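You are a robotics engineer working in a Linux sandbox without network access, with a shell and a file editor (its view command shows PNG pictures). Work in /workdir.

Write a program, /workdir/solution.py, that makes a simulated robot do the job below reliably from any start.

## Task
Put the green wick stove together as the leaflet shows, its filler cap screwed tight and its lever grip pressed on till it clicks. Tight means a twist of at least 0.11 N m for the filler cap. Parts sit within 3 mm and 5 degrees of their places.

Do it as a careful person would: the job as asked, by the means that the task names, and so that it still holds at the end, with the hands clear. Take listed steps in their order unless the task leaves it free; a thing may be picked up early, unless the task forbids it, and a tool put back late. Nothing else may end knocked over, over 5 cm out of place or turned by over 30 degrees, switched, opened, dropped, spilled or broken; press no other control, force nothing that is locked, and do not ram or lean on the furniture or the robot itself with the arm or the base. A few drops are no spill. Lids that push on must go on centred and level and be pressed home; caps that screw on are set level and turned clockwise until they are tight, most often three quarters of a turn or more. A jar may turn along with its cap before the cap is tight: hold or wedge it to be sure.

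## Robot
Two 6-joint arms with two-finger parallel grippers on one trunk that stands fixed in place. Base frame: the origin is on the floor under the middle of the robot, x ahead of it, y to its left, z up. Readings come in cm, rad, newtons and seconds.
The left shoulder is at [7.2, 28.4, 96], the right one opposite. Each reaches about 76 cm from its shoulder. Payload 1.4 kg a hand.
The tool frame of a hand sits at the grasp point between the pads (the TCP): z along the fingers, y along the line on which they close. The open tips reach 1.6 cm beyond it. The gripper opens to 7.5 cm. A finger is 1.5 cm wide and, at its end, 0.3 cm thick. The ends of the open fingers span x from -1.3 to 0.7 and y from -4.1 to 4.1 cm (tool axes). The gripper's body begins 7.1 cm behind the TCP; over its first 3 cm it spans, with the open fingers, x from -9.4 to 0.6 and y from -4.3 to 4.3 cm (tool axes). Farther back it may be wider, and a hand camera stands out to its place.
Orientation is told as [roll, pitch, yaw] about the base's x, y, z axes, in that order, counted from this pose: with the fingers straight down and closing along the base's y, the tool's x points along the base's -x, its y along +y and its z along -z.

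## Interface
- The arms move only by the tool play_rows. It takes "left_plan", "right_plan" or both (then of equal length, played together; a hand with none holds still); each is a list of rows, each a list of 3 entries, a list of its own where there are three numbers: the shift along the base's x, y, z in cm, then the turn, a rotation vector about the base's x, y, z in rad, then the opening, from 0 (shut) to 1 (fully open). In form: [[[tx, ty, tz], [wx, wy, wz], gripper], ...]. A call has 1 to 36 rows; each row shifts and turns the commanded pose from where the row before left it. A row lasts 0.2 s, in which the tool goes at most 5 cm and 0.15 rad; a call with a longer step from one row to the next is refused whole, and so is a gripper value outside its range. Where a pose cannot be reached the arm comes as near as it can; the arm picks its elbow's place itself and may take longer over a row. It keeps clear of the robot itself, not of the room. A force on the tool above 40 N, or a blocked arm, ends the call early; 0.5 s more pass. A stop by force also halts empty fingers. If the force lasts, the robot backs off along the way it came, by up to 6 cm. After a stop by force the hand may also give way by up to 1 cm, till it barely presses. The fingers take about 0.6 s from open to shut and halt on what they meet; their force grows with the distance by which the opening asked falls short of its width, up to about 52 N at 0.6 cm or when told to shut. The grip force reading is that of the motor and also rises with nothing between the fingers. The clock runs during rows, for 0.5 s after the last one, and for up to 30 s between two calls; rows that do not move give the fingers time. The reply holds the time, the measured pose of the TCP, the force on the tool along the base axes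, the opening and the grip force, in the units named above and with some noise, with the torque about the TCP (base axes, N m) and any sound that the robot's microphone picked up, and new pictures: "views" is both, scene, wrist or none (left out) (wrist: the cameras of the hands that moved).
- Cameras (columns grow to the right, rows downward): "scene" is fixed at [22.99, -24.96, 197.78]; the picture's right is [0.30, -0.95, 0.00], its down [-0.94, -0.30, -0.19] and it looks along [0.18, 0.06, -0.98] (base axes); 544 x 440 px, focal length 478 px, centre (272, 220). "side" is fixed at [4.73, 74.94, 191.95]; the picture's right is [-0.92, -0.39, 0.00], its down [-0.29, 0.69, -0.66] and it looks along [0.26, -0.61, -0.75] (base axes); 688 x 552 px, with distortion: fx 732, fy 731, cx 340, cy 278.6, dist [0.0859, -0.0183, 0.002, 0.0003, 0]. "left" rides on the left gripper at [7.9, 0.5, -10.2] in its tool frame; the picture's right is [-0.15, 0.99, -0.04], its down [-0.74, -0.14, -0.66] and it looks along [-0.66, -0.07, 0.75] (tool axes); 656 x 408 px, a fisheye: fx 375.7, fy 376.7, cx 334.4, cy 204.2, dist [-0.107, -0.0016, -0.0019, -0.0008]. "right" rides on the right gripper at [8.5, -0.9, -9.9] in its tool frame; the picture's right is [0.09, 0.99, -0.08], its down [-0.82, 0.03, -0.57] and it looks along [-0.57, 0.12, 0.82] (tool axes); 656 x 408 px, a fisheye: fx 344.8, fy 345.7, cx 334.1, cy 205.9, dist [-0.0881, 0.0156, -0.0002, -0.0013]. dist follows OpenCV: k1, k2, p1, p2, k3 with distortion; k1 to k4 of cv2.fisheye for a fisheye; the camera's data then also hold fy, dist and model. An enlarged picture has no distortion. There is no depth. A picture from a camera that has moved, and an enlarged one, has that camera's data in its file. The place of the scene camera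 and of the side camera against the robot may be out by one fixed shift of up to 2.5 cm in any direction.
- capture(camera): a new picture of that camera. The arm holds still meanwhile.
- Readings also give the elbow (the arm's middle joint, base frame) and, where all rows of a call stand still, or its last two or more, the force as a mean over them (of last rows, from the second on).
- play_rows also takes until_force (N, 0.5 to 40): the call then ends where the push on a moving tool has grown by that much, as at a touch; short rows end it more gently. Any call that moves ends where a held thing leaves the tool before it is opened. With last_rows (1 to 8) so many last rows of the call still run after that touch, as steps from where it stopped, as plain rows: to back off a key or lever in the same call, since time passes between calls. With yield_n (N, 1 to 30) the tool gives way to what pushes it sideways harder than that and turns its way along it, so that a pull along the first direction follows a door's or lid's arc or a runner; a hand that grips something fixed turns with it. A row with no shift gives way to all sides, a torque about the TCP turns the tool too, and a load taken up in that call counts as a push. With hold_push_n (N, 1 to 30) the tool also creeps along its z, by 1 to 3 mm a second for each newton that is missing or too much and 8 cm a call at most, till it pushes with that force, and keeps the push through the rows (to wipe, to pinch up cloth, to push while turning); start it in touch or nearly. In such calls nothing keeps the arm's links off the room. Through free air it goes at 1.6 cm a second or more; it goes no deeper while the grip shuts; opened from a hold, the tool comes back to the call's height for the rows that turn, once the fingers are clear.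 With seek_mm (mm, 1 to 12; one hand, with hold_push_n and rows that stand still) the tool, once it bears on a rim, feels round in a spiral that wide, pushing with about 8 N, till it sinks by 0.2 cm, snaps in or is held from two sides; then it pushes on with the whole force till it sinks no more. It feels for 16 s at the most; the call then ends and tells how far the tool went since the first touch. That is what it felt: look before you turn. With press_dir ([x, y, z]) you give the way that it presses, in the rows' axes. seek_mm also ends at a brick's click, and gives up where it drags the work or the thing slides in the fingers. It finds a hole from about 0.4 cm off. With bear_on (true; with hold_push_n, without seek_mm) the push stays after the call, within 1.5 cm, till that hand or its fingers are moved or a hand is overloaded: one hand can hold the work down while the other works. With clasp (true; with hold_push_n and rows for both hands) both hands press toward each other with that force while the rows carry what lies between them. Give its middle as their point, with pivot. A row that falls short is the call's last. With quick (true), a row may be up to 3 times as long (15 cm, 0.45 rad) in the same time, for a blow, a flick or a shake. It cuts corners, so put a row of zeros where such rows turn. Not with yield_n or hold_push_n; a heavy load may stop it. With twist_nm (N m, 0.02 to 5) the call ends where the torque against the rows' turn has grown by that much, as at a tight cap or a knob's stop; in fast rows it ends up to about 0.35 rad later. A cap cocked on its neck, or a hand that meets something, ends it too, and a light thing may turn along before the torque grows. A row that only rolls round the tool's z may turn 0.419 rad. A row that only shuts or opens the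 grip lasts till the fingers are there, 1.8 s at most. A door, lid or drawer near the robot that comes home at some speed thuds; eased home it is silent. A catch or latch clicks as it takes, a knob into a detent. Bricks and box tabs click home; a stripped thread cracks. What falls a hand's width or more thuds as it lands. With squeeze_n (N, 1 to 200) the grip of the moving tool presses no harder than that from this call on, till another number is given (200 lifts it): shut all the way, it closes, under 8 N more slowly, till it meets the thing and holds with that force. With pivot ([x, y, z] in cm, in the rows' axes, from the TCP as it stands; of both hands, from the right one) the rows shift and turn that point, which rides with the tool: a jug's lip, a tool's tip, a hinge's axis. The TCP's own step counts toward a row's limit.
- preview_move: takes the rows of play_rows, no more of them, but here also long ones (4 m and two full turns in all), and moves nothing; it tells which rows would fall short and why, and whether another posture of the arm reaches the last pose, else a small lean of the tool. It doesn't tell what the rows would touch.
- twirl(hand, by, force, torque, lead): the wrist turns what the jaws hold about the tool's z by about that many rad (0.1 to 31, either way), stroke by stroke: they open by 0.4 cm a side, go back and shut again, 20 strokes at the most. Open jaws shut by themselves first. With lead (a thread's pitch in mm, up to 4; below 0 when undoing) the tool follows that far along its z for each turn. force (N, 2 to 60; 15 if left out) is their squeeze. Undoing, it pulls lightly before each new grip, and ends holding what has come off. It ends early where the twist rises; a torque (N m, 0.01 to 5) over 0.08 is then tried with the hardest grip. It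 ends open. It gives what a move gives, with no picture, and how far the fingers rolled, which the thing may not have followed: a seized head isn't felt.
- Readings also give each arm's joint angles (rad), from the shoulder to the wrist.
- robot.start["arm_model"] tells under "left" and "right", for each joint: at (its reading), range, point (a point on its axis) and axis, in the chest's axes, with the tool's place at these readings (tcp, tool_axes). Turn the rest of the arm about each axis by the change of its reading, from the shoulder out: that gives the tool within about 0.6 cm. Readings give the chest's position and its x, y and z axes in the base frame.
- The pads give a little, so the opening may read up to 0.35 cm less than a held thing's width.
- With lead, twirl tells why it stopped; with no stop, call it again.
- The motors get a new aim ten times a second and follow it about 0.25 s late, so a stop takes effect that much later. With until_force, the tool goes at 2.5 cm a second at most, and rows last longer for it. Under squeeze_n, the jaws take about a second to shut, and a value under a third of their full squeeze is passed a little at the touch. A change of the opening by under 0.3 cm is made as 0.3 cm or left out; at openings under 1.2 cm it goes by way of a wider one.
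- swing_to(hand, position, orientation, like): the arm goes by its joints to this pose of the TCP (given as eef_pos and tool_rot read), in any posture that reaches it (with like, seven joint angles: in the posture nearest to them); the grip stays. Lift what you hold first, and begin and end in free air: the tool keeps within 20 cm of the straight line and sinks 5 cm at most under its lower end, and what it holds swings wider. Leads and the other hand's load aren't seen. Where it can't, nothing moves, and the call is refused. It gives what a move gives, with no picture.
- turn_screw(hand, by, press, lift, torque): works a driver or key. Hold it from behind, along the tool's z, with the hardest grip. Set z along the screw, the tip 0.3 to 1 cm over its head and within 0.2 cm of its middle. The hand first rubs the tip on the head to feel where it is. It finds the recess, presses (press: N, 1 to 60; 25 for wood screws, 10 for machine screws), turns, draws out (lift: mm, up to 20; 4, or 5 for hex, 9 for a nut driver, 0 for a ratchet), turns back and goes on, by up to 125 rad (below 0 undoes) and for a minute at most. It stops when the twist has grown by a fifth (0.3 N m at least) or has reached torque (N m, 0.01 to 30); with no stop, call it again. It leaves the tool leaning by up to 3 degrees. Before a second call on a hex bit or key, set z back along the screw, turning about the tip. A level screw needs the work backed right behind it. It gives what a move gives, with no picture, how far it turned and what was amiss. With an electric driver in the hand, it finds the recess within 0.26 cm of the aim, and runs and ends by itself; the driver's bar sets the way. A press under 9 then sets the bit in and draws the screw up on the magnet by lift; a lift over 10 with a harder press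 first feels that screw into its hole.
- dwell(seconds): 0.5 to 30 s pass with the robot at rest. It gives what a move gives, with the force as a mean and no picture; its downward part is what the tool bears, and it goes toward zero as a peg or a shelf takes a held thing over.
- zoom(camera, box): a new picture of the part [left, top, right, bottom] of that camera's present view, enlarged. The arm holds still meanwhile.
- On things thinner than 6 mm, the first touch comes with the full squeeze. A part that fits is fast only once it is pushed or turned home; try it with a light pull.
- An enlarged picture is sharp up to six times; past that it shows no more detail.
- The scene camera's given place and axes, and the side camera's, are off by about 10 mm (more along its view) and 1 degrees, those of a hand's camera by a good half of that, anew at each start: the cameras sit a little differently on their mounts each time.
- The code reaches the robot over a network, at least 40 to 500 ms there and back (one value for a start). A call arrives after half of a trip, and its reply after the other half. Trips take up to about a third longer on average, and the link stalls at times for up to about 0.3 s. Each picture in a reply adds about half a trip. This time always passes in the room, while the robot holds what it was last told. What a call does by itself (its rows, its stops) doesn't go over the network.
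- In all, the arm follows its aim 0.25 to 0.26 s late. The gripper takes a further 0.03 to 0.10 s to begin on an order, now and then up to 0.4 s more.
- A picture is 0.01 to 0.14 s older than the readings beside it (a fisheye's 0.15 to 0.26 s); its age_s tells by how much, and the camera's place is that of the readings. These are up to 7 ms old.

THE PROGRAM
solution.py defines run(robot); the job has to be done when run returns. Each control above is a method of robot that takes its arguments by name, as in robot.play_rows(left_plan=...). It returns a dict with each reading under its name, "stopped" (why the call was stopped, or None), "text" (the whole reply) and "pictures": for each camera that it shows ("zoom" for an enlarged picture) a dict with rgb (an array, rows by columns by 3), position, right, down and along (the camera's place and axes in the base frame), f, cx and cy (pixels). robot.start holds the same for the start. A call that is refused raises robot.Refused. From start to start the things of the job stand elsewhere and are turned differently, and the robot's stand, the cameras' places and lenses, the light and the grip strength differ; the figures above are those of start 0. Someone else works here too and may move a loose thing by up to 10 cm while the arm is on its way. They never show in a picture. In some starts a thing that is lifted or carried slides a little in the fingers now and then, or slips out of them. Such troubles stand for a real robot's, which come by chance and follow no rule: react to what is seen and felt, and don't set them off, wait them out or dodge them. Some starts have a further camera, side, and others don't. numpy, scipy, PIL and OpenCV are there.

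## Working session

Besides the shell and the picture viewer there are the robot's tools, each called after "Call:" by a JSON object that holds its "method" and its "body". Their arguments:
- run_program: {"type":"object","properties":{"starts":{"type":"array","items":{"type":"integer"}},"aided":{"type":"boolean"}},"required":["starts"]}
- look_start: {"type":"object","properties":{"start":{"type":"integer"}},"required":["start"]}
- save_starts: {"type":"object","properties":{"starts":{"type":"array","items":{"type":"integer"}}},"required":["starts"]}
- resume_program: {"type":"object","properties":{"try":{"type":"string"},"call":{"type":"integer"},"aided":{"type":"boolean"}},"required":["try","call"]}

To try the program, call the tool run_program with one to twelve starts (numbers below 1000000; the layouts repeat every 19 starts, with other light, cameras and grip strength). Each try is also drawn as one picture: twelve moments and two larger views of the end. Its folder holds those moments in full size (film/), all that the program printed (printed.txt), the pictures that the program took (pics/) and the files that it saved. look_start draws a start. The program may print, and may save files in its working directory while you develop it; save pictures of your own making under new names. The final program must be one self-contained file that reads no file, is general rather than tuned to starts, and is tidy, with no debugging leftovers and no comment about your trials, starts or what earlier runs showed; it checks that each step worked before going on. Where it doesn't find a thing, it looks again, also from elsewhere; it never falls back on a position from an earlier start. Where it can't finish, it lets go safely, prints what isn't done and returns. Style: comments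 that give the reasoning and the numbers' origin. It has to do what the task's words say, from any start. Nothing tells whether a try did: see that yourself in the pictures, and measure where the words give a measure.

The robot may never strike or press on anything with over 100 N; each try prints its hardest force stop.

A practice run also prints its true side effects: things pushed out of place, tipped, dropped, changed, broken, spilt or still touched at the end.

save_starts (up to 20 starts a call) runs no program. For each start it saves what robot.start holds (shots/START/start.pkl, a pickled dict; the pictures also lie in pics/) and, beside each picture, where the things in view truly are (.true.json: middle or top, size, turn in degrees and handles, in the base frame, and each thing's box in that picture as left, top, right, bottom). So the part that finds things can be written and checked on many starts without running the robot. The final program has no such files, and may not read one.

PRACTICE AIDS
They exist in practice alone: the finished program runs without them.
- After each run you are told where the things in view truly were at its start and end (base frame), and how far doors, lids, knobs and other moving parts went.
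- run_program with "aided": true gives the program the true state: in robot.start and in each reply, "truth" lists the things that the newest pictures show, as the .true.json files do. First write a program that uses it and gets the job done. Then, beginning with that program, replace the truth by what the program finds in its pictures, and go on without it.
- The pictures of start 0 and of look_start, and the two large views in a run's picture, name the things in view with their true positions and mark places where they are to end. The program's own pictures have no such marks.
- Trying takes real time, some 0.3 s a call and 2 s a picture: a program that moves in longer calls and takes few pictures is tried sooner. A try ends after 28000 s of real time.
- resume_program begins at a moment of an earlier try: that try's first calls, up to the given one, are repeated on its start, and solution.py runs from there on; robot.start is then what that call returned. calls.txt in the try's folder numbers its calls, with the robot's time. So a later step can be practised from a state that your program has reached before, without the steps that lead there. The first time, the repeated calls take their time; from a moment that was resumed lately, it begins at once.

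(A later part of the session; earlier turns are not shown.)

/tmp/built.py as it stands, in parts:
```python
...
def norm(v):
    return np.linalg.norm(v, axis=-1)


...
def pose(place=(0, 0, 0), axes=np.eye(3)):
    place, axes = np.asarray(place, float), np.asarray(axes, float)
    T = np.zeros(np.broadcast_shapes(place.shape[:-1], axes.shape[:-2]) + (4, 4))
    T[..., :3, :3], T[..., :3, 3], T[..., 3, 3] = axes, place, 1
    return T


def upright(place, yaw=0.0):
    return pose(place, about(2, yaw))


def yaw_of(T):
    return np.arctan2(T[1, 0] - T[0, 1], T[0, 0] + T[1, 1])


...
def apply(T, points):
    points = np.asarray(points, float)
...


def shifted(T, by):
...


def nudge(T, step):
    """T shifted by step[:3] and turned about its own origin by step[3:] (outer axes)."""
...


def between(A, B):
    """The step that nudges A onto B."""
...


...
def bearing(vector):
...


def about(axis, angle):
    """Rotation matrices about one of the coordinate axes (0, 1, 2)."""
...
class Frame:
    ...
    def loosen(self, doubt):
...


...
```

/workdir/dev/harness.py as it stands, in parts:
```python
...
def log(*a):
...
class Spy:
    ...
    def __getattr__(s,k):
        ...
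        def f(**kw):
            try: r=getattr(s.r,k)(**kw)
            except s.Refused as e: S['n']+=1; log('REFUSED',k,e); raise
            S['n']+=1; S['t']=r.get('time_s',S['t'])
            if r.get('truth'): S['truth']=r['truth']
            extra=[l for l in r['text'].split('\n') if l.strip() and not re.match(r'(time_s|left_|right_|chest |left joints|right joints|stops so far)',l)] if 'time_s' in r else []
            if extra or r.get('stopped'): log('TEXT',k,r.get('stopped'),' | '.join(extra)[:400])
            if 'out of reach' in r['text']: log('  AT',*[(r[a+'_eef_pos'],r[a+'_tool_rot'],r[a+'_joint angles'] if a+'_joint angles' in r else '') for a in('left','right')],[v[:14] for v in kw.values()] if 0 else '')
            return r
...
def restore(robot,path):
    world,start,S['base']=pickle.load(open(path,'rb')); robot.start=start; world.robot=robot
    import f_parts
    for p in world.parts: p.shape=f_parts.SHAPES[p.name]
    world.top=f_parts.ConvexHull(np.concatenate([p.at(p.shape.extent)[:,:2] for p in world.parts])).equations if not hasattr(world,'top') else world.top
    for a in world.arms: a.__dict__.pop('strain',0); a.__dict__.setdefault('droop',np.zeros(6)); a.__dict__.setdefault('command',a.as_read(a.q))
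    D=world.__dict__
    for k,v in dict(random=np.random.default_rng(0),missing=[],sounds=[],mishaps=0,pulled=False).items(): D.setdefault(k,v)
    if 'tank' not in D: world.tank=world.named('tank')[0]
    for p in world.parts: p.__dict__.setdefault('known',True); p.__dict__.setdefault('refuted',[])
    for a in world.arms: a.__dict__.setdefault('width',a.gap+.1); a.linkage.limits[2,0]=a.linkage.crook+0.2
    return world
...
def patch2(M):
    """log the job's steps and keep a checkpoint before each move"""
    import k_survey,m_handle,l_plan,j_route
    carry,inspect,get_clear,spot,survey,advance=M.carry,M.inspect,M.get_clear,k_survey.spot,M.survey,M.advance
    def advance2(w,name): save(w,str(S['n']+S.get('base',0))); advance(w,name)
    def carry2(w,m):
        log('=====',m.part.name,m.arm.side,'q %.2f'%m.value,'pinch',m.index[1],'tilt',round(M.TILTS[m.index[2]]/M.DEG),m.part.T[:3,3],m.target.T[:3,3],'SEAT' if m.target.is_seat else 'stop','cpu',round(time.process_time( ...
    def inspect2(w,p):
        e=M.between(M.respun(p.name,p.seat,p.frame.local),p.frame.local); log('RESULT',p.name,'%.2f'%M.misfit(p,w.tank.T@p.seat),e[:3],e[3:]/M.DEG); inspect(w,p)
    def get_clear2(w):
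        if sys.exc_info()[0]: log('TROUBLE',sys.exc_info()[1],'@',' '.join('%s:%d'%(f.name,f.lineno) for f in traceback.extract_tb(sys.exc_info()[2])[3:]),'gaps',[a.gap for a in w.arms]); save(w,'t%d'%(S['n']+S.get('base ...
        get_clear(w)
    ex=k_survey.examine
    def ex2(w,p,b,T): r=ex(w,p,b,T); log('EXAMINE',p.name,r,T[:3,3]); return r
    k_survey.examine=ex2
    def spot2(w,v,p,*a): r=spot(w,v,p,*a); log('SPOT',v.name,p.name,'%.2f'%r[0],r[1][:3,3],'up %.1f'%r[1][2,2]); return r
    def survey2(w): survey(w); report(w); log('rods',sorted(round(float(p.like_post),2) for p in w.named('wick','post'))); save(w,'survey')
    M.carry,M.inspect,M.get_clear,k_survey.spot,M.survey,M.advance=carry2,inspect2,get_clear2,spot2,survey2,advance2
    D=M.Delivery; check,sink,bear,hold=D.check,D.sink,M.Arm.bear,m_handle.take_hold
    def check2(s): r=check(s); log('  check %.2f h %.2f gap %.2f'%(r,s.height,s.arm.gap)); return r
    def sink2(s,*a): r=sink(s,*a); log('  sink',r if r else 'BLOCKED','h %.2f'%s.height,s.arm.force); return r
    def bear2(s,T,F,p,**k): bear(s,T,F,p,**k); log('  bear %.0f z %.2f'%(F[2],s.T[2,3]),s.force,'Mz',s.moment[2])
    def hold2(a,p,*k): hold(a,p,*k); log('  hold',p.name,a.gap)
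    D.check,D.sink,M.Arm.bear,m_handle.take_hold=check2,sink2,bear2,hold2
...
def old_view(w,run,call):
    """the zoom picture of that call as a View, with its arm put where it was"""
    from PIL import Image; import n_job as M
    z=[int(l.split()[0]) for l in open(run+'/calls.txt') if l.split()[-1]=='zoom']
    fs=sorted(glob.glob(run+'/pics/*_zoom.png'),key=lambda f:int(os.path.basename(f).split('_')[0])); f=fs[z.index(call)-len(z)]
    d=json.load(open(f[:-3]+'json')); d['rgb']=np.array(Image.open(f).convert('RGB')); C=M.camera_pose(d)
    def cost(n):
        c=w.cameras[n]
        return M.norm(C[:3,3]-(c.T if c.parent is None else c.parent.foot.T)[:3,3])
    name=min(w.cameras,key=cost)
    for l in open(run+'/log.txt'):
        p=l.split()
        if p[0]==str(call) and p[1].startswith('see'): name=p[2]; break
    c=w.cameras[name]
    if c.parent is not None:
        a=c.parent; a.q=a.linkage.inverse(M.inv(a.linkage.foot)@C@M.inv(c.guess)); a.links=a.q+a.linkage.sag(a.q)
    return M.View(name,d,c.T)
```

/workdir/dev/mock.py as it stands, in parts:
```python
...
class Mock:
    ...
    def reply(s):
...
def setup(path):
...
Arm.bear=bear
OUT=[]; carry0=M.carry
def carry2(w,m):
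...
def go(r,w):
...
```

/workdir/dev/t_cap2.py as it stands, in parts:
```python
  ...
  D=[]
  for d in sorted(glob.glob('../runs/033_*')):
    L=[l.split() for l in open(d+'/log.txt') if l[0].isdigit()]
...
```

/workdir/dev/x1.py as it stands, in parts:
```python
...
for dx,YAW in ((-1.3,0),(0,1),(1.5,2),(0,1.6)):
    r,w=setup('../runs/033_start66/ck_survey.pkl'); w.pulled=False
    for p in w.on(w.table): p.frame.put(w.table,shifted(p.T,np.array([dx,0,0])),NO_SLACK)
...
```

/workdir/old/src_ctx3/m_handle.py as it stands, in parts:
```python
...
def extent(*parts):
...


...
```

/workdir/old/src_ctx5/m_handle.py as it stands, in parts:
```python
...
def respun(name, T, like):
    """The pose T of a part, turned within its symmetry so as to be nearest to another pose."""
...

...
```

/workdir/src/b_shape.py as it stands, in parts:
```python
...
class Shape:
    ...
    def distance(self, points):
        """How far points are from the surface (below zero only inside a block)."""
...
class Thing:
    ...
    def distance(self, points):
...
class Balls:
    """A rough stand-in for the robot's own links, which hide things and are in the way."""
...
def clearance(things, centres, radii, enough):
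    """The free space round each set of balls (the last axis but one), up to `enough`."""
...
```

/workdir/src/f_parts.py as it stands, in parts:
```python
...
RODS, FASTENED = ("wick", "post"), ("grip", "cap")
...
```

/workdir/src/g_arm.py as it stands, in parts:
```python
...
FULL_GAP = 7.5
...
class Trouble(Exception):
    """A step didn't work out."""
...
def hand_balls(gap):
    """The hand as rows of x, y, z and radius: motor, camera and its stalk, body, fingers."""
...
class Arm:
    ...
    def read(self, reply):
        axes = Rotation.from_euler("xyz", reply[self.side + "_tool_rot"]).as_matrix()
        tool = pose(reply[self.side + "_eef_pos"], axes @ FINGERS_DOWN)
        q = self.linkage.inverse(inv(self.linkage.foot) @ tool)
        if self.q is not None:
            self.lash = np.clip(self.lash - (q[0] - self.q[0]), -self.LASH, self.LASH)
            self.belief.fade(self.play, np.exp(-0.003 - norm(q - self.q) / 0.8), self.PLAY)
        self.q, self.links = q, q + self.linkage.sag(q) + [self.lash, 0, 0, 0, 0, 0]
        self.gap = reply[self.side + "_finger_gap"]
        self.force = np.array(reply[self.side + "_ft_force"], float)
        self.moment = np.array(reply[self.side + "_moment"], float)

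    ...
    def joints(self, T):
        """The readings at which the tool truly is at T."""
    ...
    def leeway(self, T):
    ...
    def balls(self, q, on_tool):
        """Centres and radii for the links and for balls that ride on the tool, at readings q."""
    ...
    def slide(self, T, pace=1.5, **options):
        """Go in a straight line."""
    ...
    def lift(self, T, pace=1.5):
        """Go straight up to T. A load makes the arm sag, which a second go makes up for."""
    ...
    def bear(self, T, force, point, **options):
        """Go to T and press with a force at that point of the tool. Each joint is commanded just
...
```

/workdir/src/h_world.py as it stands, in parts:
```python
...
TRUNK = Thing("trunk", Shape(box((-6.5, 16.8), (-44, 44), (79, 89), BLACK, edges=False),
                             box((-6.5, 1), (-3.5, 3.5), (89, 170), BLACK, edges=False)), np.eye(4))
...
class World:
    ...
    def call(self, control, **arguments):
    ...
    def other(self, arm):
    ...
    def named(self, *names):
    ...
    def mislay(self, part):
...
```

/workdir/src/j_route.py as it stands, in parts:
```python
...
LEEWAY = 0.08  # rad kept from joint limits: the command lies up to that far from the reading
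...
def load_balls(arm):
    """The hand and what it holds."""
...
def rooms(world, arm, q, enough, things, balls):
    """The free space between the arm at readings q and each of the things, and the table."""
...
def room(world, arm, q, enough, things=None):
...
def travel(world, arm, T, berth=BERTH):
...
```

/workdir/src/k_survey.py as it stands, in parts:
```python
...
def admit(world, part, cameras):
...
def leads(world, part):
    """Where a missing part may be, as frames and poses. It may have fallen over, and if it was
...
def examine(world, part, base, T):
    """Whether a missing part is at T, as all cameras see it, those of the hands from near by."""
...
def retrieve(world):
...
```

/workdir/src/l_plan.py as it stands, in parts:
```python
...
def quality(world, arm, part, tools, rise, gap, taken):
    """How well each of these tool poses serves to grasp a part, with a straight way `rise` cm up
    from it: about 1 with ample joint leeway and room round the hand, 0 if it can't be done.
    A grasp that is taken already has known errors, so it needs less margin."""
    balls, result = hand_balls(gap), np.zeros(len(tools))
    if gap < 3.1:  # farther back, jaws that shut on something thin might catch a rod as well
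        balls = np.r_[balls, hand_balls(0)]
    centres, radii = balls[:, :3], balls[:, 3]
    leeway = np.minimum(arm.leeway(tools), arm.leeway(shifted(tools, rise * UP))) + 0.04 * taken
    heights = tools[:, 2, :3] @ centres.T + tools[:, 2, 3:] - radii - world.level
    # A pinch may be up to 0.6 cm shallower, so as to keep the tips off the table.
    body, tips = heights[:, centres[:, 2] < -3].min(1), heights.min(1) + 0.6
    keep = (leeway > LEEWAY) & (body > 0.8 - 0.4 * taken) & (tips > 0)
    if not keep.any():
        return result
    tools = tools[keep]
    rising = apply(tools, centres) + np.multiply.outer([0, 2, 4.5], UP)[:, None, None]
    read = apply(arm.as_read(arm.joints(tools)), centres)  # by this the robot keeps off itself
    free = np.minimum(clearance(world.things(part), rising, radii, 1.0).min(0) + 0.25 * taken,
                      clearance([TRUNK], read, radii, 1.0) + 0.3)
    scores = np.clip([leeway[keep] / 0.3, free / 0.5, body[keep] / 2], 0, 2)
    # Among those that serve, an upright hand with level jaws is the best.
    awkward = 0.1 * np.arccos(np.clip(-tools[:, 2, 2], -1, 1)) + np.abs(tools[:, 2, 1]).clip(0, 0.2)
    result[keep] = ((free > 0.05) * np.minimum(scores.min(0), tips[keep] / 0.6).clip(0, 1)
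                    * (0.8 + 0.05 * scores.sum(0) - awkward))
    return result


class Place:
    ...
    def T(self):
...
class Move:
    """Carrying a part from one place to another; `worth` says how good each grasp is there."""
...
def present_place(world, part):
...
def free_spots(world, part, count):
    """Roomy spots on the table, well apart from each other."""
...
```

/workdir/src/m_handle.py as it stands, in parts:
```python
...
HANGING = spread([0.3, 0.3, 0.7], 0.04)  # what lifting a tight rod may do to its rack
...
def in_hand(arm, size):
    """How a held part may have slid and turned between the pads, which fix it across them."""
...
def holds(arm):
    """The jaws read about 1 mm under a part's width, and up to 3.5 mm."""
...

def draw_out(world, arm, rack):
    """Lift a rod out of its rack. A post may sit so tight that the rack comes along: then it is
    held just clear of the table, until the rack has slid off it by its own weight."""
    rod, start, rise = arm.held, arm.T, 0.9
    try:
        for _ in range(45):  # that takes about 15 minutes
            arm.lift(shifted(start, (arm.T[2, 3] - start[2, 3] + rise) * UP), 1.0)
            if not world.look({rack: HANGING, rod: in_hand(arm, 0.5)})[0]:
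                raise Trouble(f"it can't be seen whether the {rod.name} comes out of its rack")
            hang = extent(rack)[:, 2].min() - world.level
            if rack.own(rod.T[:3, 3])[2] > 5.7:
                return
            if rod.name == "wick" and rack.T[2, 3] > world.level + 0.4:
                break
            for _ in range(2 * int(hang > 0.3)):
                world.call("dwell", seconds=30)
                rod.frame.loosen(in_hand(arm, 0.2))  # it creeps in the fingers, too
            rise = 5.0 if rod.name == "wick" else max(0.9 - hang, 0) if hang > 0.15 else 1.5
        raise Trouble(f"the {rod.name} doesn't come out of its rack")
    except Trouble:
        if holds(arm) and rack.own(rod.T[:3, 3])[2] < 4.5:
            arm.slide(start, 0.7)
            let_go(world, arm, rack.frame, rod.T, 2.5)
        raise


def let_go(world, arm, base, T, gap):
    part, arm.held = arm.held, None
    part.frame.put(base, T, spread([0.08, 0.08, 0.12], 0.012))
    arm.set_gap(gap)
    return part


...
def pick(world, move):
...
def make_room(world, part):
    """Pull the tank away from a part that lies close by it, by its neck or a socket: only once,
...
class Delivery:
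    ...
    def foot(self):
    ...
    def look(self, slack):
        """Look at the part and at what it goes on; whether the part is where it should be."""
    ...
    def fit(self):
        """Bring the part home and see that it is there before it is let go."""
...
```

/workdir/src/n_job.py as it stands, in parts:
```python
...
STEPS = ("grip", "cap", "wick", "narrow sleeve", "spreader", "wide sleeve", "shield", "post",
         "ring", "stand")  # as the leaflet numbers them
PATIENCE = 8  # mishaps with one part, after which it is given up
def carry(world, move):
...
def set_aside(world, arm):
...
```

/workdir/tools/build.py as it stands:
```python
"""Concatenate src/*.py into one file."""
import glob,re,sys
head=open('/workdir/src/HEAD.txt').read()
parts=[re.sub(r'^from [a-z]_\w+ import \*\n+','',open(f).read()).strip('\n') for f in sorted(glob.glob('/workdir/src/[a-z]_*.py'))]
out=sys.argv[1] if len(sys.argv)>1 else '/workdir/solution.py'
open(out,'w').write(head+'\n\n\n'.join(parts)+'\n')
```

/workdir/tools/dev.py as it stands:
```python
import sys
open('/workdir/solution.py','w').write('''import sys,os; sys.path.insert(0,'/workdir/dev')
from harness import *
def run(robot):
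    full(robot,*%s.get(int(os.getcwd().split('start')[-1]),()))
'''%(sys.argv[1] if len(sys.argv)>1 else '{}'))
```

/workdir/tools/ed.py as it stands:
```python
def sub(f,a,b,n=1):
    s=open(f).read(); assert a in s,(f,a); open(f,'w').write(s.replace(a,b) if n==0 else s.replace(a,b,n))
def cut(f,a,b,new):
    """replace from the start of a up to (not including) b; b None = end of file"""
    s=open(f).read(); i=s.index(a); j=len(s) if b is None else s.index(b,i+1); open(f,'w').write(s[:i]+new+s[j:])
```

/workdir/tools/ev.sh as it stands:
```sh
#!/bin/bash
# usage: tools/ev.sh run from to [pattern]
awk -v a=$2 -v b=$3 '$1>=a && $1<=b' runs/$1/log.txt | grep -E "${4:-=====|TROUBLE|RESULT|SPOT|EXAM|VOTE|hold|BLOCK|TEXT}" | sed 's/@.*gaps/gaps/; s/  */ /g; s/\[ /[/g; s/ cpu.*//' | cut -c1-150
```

```bash
cd /workdir && f=($(ls runs/033_start69/film/*)); python tools/mont.py /tmp/m.png 2 0.9 ${f[0]} ${f[11]}; cd dev; cat > x2.py <<'E'
from harness import *
from n_job import *
class R: pass
for d in ('../runs/033_start69','../runs/033_start61','../runs/033_start64'):
    last=None
    for ck in sorted(glob.glob(d+'/ck_[0-9]*.pkl'),key=lambda f:int(f.split('_')[-1][:-4])):
        b=restore(R(),ck); r=b.named('long rack')
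        if r and (last is None or norm(between(last,r[0].T))>.3): last=r[0].T; print(ck[-15:],last[:3,3],round(yaw_of(last)/DEG))
E
python x2.py
```

```text
art69/ck_81.pkl [ 26.34 -53.89  74.54] 91
t69/ck_1179.pkl [ 25.23 -52.67  72.98] 80
t69/ck_1362.pkl [ 23.23 -55.14  74.47] 52
t69/ck_1508.pkl [ 23.25 -57.08  76.57] 58
t69/ck_1617.pkl [ 22.65 -56.83  74.5 ] 50
art61/ck_79.pkl [37.42  6.87 73.95] 100
rt61/ck_689.pkl [36.98  6.69 73.94] 99
t61/ck_1411.pkl [35.99  7.94 73.83] 103
t61/ck_1604.pkl [36.28 11.17 75.19] 104
art64/ck_82.pkl [ 29.3  -57.73  73.35] 80
t64/ck_1115.pkl [ 28.65 -57.28  73.27] 83
t64/ck_1274.pkl [ 30.1  -54.52  73.28] 75
```

View /tmp/m.png

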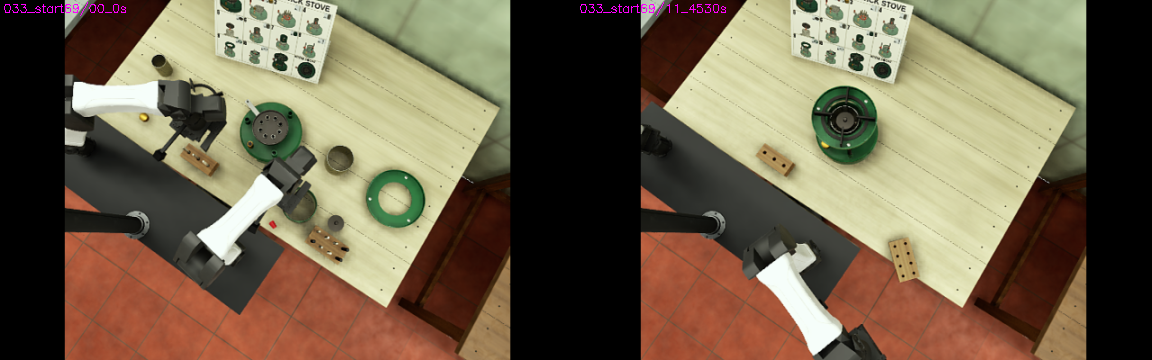

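```bash
cd /workdir && tools/ev.sh 033_start69 1227 1345 "VOTE long" | cut -d' ' -f1,5- | cut -c1-90; echo; tools/ev.sh 033_start61 1411 1604 "VOTE long|=====" | cut -d' ' -f1,5- | cut -c1-90 | tail -22 | awk 'NR%2==0 || NR>17'
```

```text
1233 True [-0.34 0.27 0.73] [0.53 0.65 -0.08] [0.75, 0.64, 0.87, 0.84]
1240 True [0.07 -0.09 -0.1 ] [-0.16 0.06 -0.17] [0.78, 0.68, 0.87, 0.8]
1247 True [0.29 -0.28 0.19] [-0.67 -0.62 0.25] [0.74, 0.65, 0.87, 0.75]
1254 True [0.02 0. -0.15] [0.15 -0.03 -0.12] [0.76, 0.69, 0.88, 0.71]
1261 True [-0.06 0.13 0.09] [0.36 0.26 -0.11] [0.75, 0.67, 0.88, 0.76]
1268 True [0.1 -0.11 -0.05] [-0.22 -0.14 -0.43] [0.75, 0.7, 0.86, 0.72]
1275 True [-0.05 0.17 -0.2 ] [0.16 0. -0.08] [0.75, 0.7, 0.87, 0.77]
1282 True [-0.04 -0.1 0.26] [-0.02 0.06 0.25] [0.77, 0.68, 0.87, 0.77]
1289 True [-0.14 0. -0.25] [0.1 0.33 -0.22] [0.77, 0.67, 0.84, 0.84]
1296 True [0.07 -0.04 0.28] [-0.34 -0.11 -0.11] [0.76, 0.67, 0.87, 0.78]
1303 True [0.02 -0.07 -0.11] [-0.14 0.09 -0.07] [0.77, 0.65, 0.87, 0.78]
1310 True [0. 0.02 0.05] [0.03 0.15 0.01] [0.77, 0.67, 0.87, 0.73]
1317 True [-0.1 0.11 -0.22] [-0.49 1.79 -0.2 ] [0.79, 0.68, 0.88, 0.93]
1322 True [0.12 -0.02 0.66] [-0.12 0.18 0.09] [0.78, 0.65, 0.9, 0.91]
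1329 True [-0.2 -0.09 -0.43] [-1.63 2.97 0.03] [0.79, 0.62, 0.9, 0.88]
1334 True [0.18 0.79 -0.8 ] [2.41 -5.7 -2.61] [0.99, 0.82, 0.92, 0.82]

1434 True [-0.55 -0.76 0.33] [-1.09 0.72 -0.04] [0.82, 0.74, 0.94, 0.91]
1447 True [-0.27 0.11 -0.23] [0.62 0.36 0.15] [0.88, 0.68, 0.93, 0.93]
1461 True [0.14 0.32 0.46] [0.59 0.06 -0.11] [0.84, 0.73, 0.92, 0.93]
1475 True [-0.03 0.31 0.49] [0.74 0.19 0.19] [0.88, 0.75, 0.95, 0.92]
1489 True [-0.15 -0.02 -0.22] [0.52 0.1 -0.09] [0.85, 0.73, 0.93, 0.93]
1503 True [-0.35 -0.3 -0.22] [-0.11 0.48 -0.09] [0.87, 0.73, 0.92, 0.93]
1517 True [-0.02 0.15 -0.27] [0.61 0.01 -0.03] [0.91, 0.75, 0.94, 0.92]
1530 True [0.44 0.35 0.96] [0.4 -0.42 -0.04] [0.87, 0.76, 0.87, 0.92]
1544 True [-0.04 0.23 -0.33] [2.04 0.05 0.09] [0.99, 0.72, 0.88, 0.99]
1549 True [0.07 0.51 2.05] [3.53 -0.86 -0.21] [0.97, 0.86, 0.98, 0.8]
1556 True [0.51 0.87 -2.08] [-1.96 1.62 1.7 ] [0.0, 0.18, 0.88, 0.44]
```

```bash
cd /workdir/dev; cat > x2.py <<'E'
from harness import *
from n_job import *
class R: pass
for d in sorted(glob.glob('../runs/033_*')):
  L=open(d+'/log.txt').read().split('\n'); w=None
  for i,l in enumerate(L):
    if '  AT' not in l: continue
    w=w or restore(R(),d+'/ck_survey.pkl'); v=eval(l.split('AT')[1].strip().replace(') (','),('))
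    for a,(p,r,q) in zip(w.arms,v): a.read({a.side+k:x for k,x in (('_eef_pos',p),('_tool_rot',r),('_finger_gap',7.5),('_ft_force',0),('_moment',0))})
    a=w.arms['right hand' in L[i-1]]; c,r=a.balls(a.q,hand_balls(7.5))
    if 'body' in L[i-1]:
        D=cdist(np.r_[[a.linkage.foot[:3,3]],c[:3]],c[10:])-r[10:]; print(d[-2:],D.min(1),D.argmin(1),'trunk',clearance([TRUNK],c[10:],r[10:],20),(TRUNK.distance(c)-r).argmin(),c[3])
    else:
        b=w.other(a); c2,r2=b.balls(b.q,hand_balls(7.5)); D=cdist(c,c2)-r[:,None]-r2; print(d[-2:],'other',D.min(),np.unravel_index(D.argmin(),D.shape))
E
python x2.py
```

```text
68 [ 3.09  7.6  12.41 17.46] [3 3 3 3] trunk 5.904347639461192 39 [-14.8   32.15 109.76]
68 other 1.2008669617747756 (np.int64(26), np.int64(91))
68 [ 3.82  8.04 12.67 17.63] [3 3 3 3] trunk 6.57619183671683 39 [-12.29 -23.72 113.62]
69 other 5.531024320256308 (np.int64(9), np.int64(91))
74 [ 4.48  7.31 12.11 17.17] [82 12 12 12] trunk 4.5298029150149395 36 [-11.38 -27.13 111.97]
74 [ 5.23  5.66 10.22 15.19] [3 3 3 3] trunk 6.436487275874881 40 [ -8.3  -38.92 113.21]
```

```bash
cd /workdir && cat > /tmp/e.py <<'E'
import sys; sys.path.insert(0,'tools')
from ed import *
f='src/m_handle.py'
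cut(f,'def draw_out','def let_go','''def trace_rack(world, arm, rack):
    """See how a rack hangs on the rod in the hand, or where it has come down."""
    flat = upright([*rack.T[:2, 3], world.level], yaw_of(rack.T))
    if not (world.look({rack: HANGING, arm.held: in_hand(arm, 0.5)})[0]
            and extent(rack)[:, 2].min() > world.level - 0.4):
        rack.frame.put(world.table, flat, ON_TABLE)
        if not world.look({rack: ON_TABLE})[0]:
            raise Trouble(f"it can't be seen whether the {arm.held.name} comes out of its rack")


def steady(world, arm, rack, aim):
    """The tool's next pose for a hanging rack, which drifts and sags: a little toward where it
    stood, the rod upright, its lowest corner some mm up, but no part of it high enough to fall."""
    step = between(rack.T, respun(rack.name, rack.home, rack.T))
    step[3:5] = np.cross(arm.held.T[:3, 2], UP)[:2]
    step = np.clip(step / 2, -HANGING.diagonal() ** 0.5, HANGING.diagonal() ** 0.5)
    heights = np.sort(extent(rack)[:, 2])[:4] - world.level
    step[2] = arm.T[2, 3] - aim[2, 3] + max(min(0.9 - heights[0], 1.5 - heights[3]), 0)
    turned = nudge(rack.T, step) @ inv(rack.T) @ aim
    return turned if arm.leeway(turned) > 2 * LEEWAY else shifted(aim, step[2] * UP)


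def draw_out(world, arm, rack):
    """Lift a rod out of its rack. A post may sit so tight that the rack comes along: then it is
    held just clear of the table, until the rack has slid off it by its own weight."""
    rod, start, stood = arm.held, arm.T, rack.T
    aim = shifted(start, 0.9 * UP)
    try:
        for _ in range(45):  # that takes about 15 minutes
            arm.lift(aim, 1.0)
            trace_rack(world, arm, rack)
            if rack.own(rod.T[:3, 3])[2] > 5.7:
                return
            if extent(rack)[:, 2].max() < world.level + 4.5 * rack.scale + 0.35:
                rise = 5.0 if rod.name == "wick" else 1.2
                aim = shifted(aim, (arm.T[2, 3] - aim[2, 3] + rise) * UP)
                continue
            if rod.name == "wick":
                break
            rack.home = stood if rack.home is None else rack.home
            aim = steady(world, arm, rack, aim)
            for _ in range(2):
                world.call("dwell", seconds=30)
                rod.frame.loosen(in_hand(arm, 0.2))  # it creeps in the fingers, too
        raise Trouble(f"the {rod.name} doesn't come out of its rack")
    except Trouble:
        if holds(arm) and rack.own(rod.T[:3, 3])[2] < 4.5:
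            arm.slide(shifted(arm.T, (start[2, 3] - arm.T[2, 3]) * UP), 0.7)
            let_go(world, arm, rack.frame, rod.T, 2.5)
        raise


''')
E
sed -n '/^def draw_out/,/^def let_go/p' old/src_ctx5/m_handle.py | head -30
```

```text
def draw_out(world, arm, rack):
    """Lift a rod out of its rack. A post may sit so tight that the rack comes along: then it is
    held just clear of the table, until the rack has slid off it by its own weight."""
    rod, start = arm.held, arm.T
    rise = 0.9 if rod.name == "post" else HOLE_DEPTH + 2
    try:
        for _ in range(45):  # that takes about 15 minutes
            arm.lift(shifted(start, (arm.T[2, 3] - start[2, 3] + rise) * UP), 1.0)
            if not world.look({rack: HANGING, rod: in_hand(arm, 0.5)})[0] and rod.name == "post":
                raise Trouble("it can't be seen whether the post has come out of its rack")
            hang = extent(rack)[:, 2].min() - world.level
            if rack.own(rod.T[:3, 3])[2] > 5.7:
                return
            for _ in range(2 * int(hang > 0.3)):
                world.call("dwell", seconds=30)
                rod.frame.loosen(in_hand(arm, 0.2))  # it creeps in the fingers, too
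            rise = max(0.9 - hang, 0) if hang > 0.15 else 1.5
        raise Trouble("the post doesn't come out of its rack")
    except Trouble:
        if holds(arm) and rack.own(rod.T[:3, 3])[2] < 4.5:
            arm.slide(start, 0.7)
            let_go(world, arm, rack.frame, rod.T, 2.5)
        raise


def let_go(world, arm, base, T, gap):
```

```bash
cd /workdir && python - <<'E'
s=open('/tmp/e.py').read()
s=s.replace('''    heights = np.sort(extent(rack)[:, 2])[:4] - world.level
    step[2] = arm.T[2, 3] - aim[2, 3] + max(min(0.9 - heights[0], 1.5 - heights[3]), 0)
''','''    corners = extent(rack)[::2, 2] - world.level
    step[2] = arm.T[2, 3] - aim[2, 3] + max(min(0.9 - corners.min(), 1.6 - corners.max()), 0)
''').replace('''            if rack.own(rod.T[:3, 3])[2] > 5.7:
                return
            if extent(rack)[:, 2].max() < world.level + 4.5 * rack.scale + 0.35:
                rise = 5.0 if rod.name == "wick" else 1.2
''','''            foot = rack.own(rod.T[:3, 3])
            if rack.at(foot * [1, 1, 0])[2] < world.level + 0.35:  # the rack stands
                if foot[2] > 5.7:
                    return
                rise = 5.0 if rod.name == "wick" else 0.9
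''').replace('''            if rod.name == "wick":
                break
''','''            if rod.name == "wick" or foot[2] > 5.7:
                break
''').replace("np.clip(step / 2, -HANGING.diagonal() ** 0.5, HANGING.diagonal() ** 0.5)","np.clip(step / 2 / STEERING, -1, 1) * STEERING")
s+='''
sub(f,"to its rack\\n","to its rack\\nSTEERING = np.array([0.4, 0.4, 0.4, 0.02, 0.02, 0.04])  # a step of it that a look still follows\\n")
sub(f,"    tool = shifted(tool, max(world.level + 0.1 - lowest, 0) * UP)\\n","""    deeper = 0.2 * (part.name == "stand")  # its band is only 6 mm high
    tool = shifted(tool, max(world.level + 0.1 - lowest, -deeper) * UP)
""")
sub(f,"""            arm.bear(self.tool(self.height), force * way, self.foot, rest=2)
""","""            with contextlib.suppress(Trouble):  # the robot may take the push for a blocked arm
                arm.bear(self.tool(self.height), force * way, self.foot, rest=2)
""")
sub(f,"class Delivery:",\'\'\'def lay_down(world, arm):
    """Let a part down on a free spot just as it is held, even if it then falls over."""
    part, foot, load = arm.held, arm.linkage.foot[:3, 3], load_balls(arm)
    for spot in free_spots(world, part, 12):
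        turn = bearing(spot - foot) - bearing(part.middle - foot)
        T = upright(spot, turn) @ shifted(arm.T, -part.middle)
        T = shifted(T, (world.level + 0.3 - np.min(apply(T, load[:, :3])[:, 2] - load[:, 3])) * UP)
        poses = shifted(T, np.outer([4, 0], UP))
        if arm.leeway(poses).min() > LEEWAY and room(world, arm, arm.joints(poses), 1).min() > 0.1:
            travel(world, arm, poses[0])
            arm.slide(T, 0.7)
            world.mislay(let_go(world, arm, world.table, part.T, min(arm.gap + 1.5, FULL_GAP)))
            return arm.slide(poses[0])
    raise Trouble(f"there is no place for the {part.name}")


class Delivery:\'\'\')
f='src/n_job.py'
cut(f,"    if not move:\\n        raise","def advance","""    if move and world.mishaps < PATIENCE / 2:
        carry(world, move)
    else:
        lay_down(world, arm)


""")
sub(f,"""        if arm.held and arm.held.name != name:
""","""        if arm.held and (arm.held.name != name or world.mishaps >= PATIENCE / 2):
""")
sub(f,"""    else:
        make_room(world, loose[0])
""","""    elif begun and begun[0].frame.parent in world.arms:
        set_aside(world, begun[0].frame.parent)
    else:
        make_room(world, loose[0])
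""")
sub(f,"                    set_aside(world, arm)\\n    get_clear","                    lay_down(world, arm)\\n    get_clear")
sub(f,"            except Trouble as trouble:","            except MISHAPS as trouble:")
sub(f,"    except Trouble as trouble:\\n        undone","    except MISHAPS as trouble:\\n        undone")
sub(f,"after which it is given up\\n","after which it is given up\\nMISHAPS = (Trouble, ValueError, IndexError, cv2.error)  # a fit may break down on a useless picture\\n")
f='src/h_world.py'
sub(f,"        self.seat = None  # its","        self.searches = 0  # that were in vain\\n        self.home = None  # for a rack: where it stood before it first came along with a rod\\n        self.seat = None  # its")
sub(f,"""        slides = part.name in RODS""","""        fit.support /= SHOWING.get(part.name, 1)
        slides = part.name in RODS""")
sub(f,"""        return fit.support - 0.6 if fit.count >= 15 and fit.outline.share >= 0.12 else 0.0
""","""        is_seen = fit.count >= 15 and fit.outline.share >= 0.12
        return fit.support / SHOWING.get(part.name, 1) - 0.6 if is_seen else 0.0
""")
sub(f,"to a standing thing\\n","to a standing thing\\nSHOWING = {\\"cap\\": 0.78}  # it mirrors the dark hand, and so only this share of its edges shows\\n")
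f='src/k_survey.py'
cut(f,"def retrieve","    if world.tank in world.missing",\'\'\'def retrieve(world):
    """Search for each missing part, but give it up after the second time."""
    for part in [part for part in world.missing if part.searches < 2]:
        part.searches += 1
        if any(examine(world, part, *lead) for lead in leads(world, part)):
            admit(world, part, list(world.cameras))
        part.refuted = []
\'\'\')
sub(f,"    part.known = True\\n","    part.known, part.searches = True, 0\\n")
f='src/g_arm.py'
sub(f,"        self.zeros, self.play =","        self.shoulder = Balls(self.linkage.foot[None, :3, 3], np.array([5.5]))  # its hand stops there\\n        self.zeros, self.play =")
f='src/j_route.py'
cut(f,"def rooms","def room(",\'\'\'def rooms(world, arm, q, enough, things, balls):
    """The free space of the arm at readings q: to the table, to itself and to each thing."""
    centres, radii = arm.balls(q, balls)
    return np.stack([np.minimum(np.min(centres[..., 2] - radii, -1) - world.level, enough),
                     clearance([arm.shoulder], centres[..., -len(balls):, :], balls[:, 3], enough),
                     *(clearance([thing], centres, radii, enough) for thing in things)], -1)


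\'\'\')
sub(f,"SHYNESS = 2.6  # cm between the arms at which the robot halts them by itself","SHYNESS = 3.6  # cm between the arms at which the robot, going by its readings, may halt them")
sub('src/l_plan.py',"clearance([TRUNK], read","clearance([TRUNK, arm.shoulder], read")
sub('dev/harness.py',"p.__dict__.setdefault('refuted',[])","p.__dict__.setdefault('refuted',[]); p.__dict__.setdefault('home',None); p.__dict__.setdefault('searches',0)")
sub('dev/harness.py',"    for p in world.parts: p.__dict__","    for p in world.parts+world.missing: p.__dict__")
'''
open('/tmp/e.py','w').write(s)
E
python /tmp/e.py && cd dev && (python mock.py ../runs/033_start6* > /tmp/a.txt & python mock.py ../runs/033_start7* ../runs/029_start5[6-9] ../runs/031* > /tmp/b.txt; wait; cat /tmp/a.txt /tmp/b.txt)
```

```text
Traceback (most recent call last):
  File "/workdir/dev/mock.py", line 41, in <module>
    if os.path.exists(d+'/ck_survey.pkl'): print(d[-2:],go(*setup(d+'/ck_survey.pkl')),flush=True)
                                                        ~~^^^^^^^^^^^^^^^^^^^^^^^^^^^^
  File "/workdir/dev/mock.py", line 37, in go
    M.World=lambda r:w; M.survey=lambda w:None; OUT.clear(); M.print=lambda *a:OUT.append('!'+a[0]+'!') if 'put together' not in a[0] and '!'+a[0]+'!' not in OUT[-1:] else None; t0=time.time(); M.run(r)
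                                                                                                                                                                                                  ~~~~~^^^
  File "/workdir/src/n_job.py", line 119, in run
    assemble(world)
    ~~~~~~~~^^^^^^^
  File "/workdir/src/n_job.py", line 106, in assemble
    advance(world, name)
    ~~~~~~~^^^^^^^^^^^^^
  File "/workdir/src/n_job.py", line 63, in advance
    move = next_move(world, begun[:1] or loose, free[0])
  File "/workdir/src/l_plan.py", line 253, in next_move
    targets = [Place(world, parts[0], world.tank.frame, seat, drop, 1 - 0.6 * drop)
               ~~~~~^^^^^^^^^^^^^^^^^^^^^^^^^^^^^^^^^^^^^^^^^^^^^^^^^^^^^^^^^^^^^^^
  File "/workdir/src/l_plan.py", line 101, in __init__
    self.each[side, pinch][use] = (1 - 0.04 * pinch) * quality(
                                                       ~~~~~~~^
  File "/workdir/src/l_plan.py", line 74, in quality
    clearance([TRUNK, arm.shoulder], read, radii, 1.0) + 0.3)
                      ^^^^^^^^^^^^
AttributeError: 'Arm' object has no attribute 'shoulder'
Traceback (most recent call last):
  File "/workdir/dev/mock.py", line 41, in <module>
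    if os.path.exists(d+'/ck_survey.pkl'): print(d[-2:],go(*setup(d+'/ck_survey.pkl')),flush=True)
                                                        ~~^^^^^^^^^^^^^^^^^^^^^^^^^^^^
  File "/workdir/dev/mock.py", line 37, in go
    M.World=lambda r:w; M.survey=lambda w:None; OUT.clear(); M.print=lambda *a:OUT.append('!'+a[0]+'!') if 'put together' not in a[0] and '!'+a[0]+'!' not in OUT[-1:] else None; t0=time.time(); M.run(r)
                                                                                                                                                                                                  ~~~~~^^^
  File "/workdir/src/n_job.py", line 119, in run
    assemble(world)
    ~~~~~~~~^^^^^^^
  File "/workdir/src/n_job.py", line 106, in assemble
    advance(world, name)
    ~~~~~~~^^^^^^^^^^^^^
  File "/workdir/src/n_job.py", line 63, in advance
    move = next_move(world, begun[:1] or loose, free[0])
  File "/workdir/src/l_plan.py", line 253, in next_move
    targets = [Place(world, parts[0], world.tank.frame, seat, drop, 1 - 0.6 * drop)
               ~~~~~^^^^^^^^^^^^^^^^^^^^^^^^^^^^^^^^^^^^^^^^^^^^^^^^^^^^^^^^^^^^^^^
  File "/workdir/src/l_plan.py", line 101, in __init__
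    self.each[side, pinch][use] = (1 - 0.04 * pinch) * quality(
                                                       ~~~~~~~^
  File "/workdir/src/l_plan.py", line 74, in quality
    clearance([TRUNK, arm.shoulder], read, radii, 1.0) + 0.3)
                      ^^^^^^^^^^^^
AttributeError: 'Arm' object has no attribute 'shoulder'
```

```bash
cd /workdir && python - <<'E'
import sys; sys.path.insert(0,'tools')
from ed import *
sub('dev/harness.py',"a.__dict__.setdefault('width',a.gap+.1);","a.__dict__.setdefault('width',a.gap+.1); a.shoulder=f_parts.Balls(a.linkage.foot[None,:3,3],np.array([5.5]));")
s=open('dev/mock.py').read().replace("OUT=[]; carry0","""import k_survey
def ret(w):
    for p in list(w.missing): admit(w,p,[])
k_survey.retrieve=ret
OUT=[]; carry0"""); open('dev/mock.py','w').write(s)
E
cd dev && (python mock.py ../runs/033_start6* 2>&1 | tail -8 > /tmp/a.txt & python mock.py ../runs/033_start7* ../runs/029_start5[6-9] ../runs/031* ../runs/029_start67 2>&1 | tail -12 > /tmp/b.txt; wait; cat /tmp/a.txt /tmp/b.txt)
```

```text
60 54s 2149rows sta:r/0.54
61 50s 2193rows spr:l>/0.66 shi:r/0.59 rin:l>/0.65 sta:r/0.41
64 44s 2187rows sta:r/0.52
65 57s 2136rows gri:r>/0.41 sta:r/0.39
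66 69s 2528rows shi:r>/0.09 shi:r>/0.90 gri:r>/0.30 gri:l/0.59 wic:l/0.59 shi:r/0.43 sta:l/0.39
68 46s 2103rows sta:r/0.41
69 41s 2236rows sta:r/0.48
70 39s 2188rows gri:l/0.55 sta:l/0.51
71 47s 2152rows sta:r/0.55
72 50s 2396rows gri:r>/0.52
73 38s 2292rows sta:l/0.59
74 56s 2290rows cap:l>/0.65 sta:r/0.39
56 45s 2109rows shi:r/0.57 sta:r/0.49
57 44s 2281rows sta:r/0.49
58 47s 2308rows gri:r>/0.54 shi:r/0.55 sta:r/0.58
59 42s 2413rows gri:r>/0.32 cap:r>/0.69 spr:l>/0.70
62 27s 2205rows shi:r/0.56 sta:l/0.53
63 37s 2314rows spr:l>/0.66 shi:r/0.55 pos:r/0.56 rin:l>/0.55 sta:r/0.51
67 38s 2327rows gri:l>/0.48
```

```bash
cd /workdir
cd dev && cat > x1.py <<'E'
from mock import *
import m_handle
# hanging rack: it follows the rod, creeps down 0.15 cm per dwell and yaws 1 deg per dwell
r,w=setup('../runs/033_start69/ck_1027.pkl'); rack=w.named('long rack')[0]; T0=rack.T; st={}
def look(s,slacks,*a,**k):
    arm=next((a for a in s.arms if a.held),None)
    if arm and rack in slacks and slacks[rack] is HANGING:
        rod=arm.held
        if st.get('rod') is not rod: st.update(rod=rod,rel=inv(shifted(rod.T,-.9*UP))@rack.T,off=False)
        if not st['off']:
            T=rod.T@st['rel']; T[2,3]=max(T[2,3],s.level); rack.frame.put(s.table,T,NO_SLACK)
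            if rack.own(rod.T[:3,3])[2]>4.2: st['off']=True; rack.frame.put(s.table,upright([T[0,3]+1.5,T[1,3],s.level],yaw_of(T)+.3),NO_SLACK)
        st.setdefault('L',[]).append('%.1f/%.1f/%.0f'%(rack.T[2,3]-s.level,norm((rack.T-T0)[:2,3]),(yaw_of(rack.T)-yaw_of(T0))/DEG))
    return [True]*len(slacks)
def dwell(s,**k): st['rel']=upright((0,0,-.15),-.5*DEG)@st['rel']; return s.reply()
L0=World.look; World.look=look; Mock.dwell=dwell
print(go(r,w)); print(' '.join(st['L'][::3]))
type(w).look=L0
for name in STEPS:
    r,w=setup('../runs/033_start60/ck_survey.pkl'); p=w.named(name)[-1]; src=present_place(w,p); m=Move(w,src,src,src.serves); pick(w,m)
    try: lay_down(w,m.arm); print(name,p.middle,'%.2f'%(extent(p)[:,2].min()-w.level),end='; ')
    except Trouble as e: print(name,'!',e)
E
python x1.py 2>&1 | tail -12
cat > x3.py <<'E'
"""how far racks and tank ended from where they were at the survey (belief), per run"""
from harness import *
from n_job import *
class R: pass
for d in sys.argv[1:]:
    if not os.path.exists(d+'/ck_survey.pkl'): continue
    ck=sorted(glob.glob(d+'/ck_[0-9]*.pkl'),key=lambda f:int(f.split('_')[-1][:-4]))[-1]
    a=restore(R(),d+'/ck_survey.pkl'); b=restore(R(),ck); o=[]
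    for n in ('long rack','short rack','tank'):
        if b.named(n): e=between(a.named(n)[0].T,respun(n,b.named(n)[0].T,a.named(n)[0].T)); o+=['%.1fcm/%d'%(norm(e[:2]),round(e[5]/DEG))]
    print(d.split('start')[-1],*o)
E
```

```text
11s 534rows sta:r/0.48
0.9/0.0/0 0.6/0.2/-2 0.6/0.2/-2 0.6/0.2/-2 0.0/1.3/15 0.6/1.0/12 0.6/0.3/2 0.6/0.2/-1 0.6/0.2/-2 0.0/1.7/15 0.6/1.0/9 0.6/0.3/0 0.6/0.2/-2 0.6/0.2/-2
grip [32.   -7.5  75.48] 0.30; cap [29.  19.5 75.5] 0.30; wick [ 27.5  -21.    79.86] 0.30; narrow sleeve [32.   27.   78.41] 0.30; spreader [ 26.   -25.5   75.94] 0.30; wide sleeve [ 48.5  -39.    78.89] 0.30; shield ! there is no place for the shield
post ! there is no place for the post
ring [48.49 18.   75.95] 0.30; stand [ 54.5  -60.    75.88] 0.30; 
```

```bash
cd /workdir && python - <<'E'
import sys; sys.path.insert(0,'tools')
from ed import *
cut('src/m_handle.py',"    for spot in free_spots(world, part, 12):\n        turn","        T = shifted(T, (world.level + 0.3",'''    for lean, spot in itertools.product((0, 0.3, -0.3, -0.6), free_spots(world, part, 30)):
        turn = about(2, bearing(spot - foot)) @ about(1, -lean) @ about(2, -arm.q[0])
        T = pose(spot, turn) @ shifted(arm.T, -part.middle)
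''')
E
cd dev; python x1.py 2>&1 | tail -1; cd ..; python tools/build.py; wc solution.py; python tools/dev.py; cat solution.py
```

```text
grip [32.   -7.5  75.48] 0.30; cap [29.  19.5 75.5] 0.30; wick [ 27.5  -21.    79.86] 0.30; narrow sleeve [32.   27.   78.41] 0.30; spreader [ 26.   -25.5   75.94] 0.30; wide sleeve [ 48.5  -39.    78.89] 0.30; shield [ 59.   -33.    80.89] 0.37; post [ 63.5  -33.    81.34] 0.29; ring [48.49 18.   75.95] 0.30; stand [ 54.5  -60.    75.88] 0.30;   2612  15849 125288 solution.py
import sys,os; sys.path.insert(0,'/workdir/dev')
from harness import *
def run(robot):
    full(robot,*{}.get(int(os.getcwd().split('start')[-1]),()))
```

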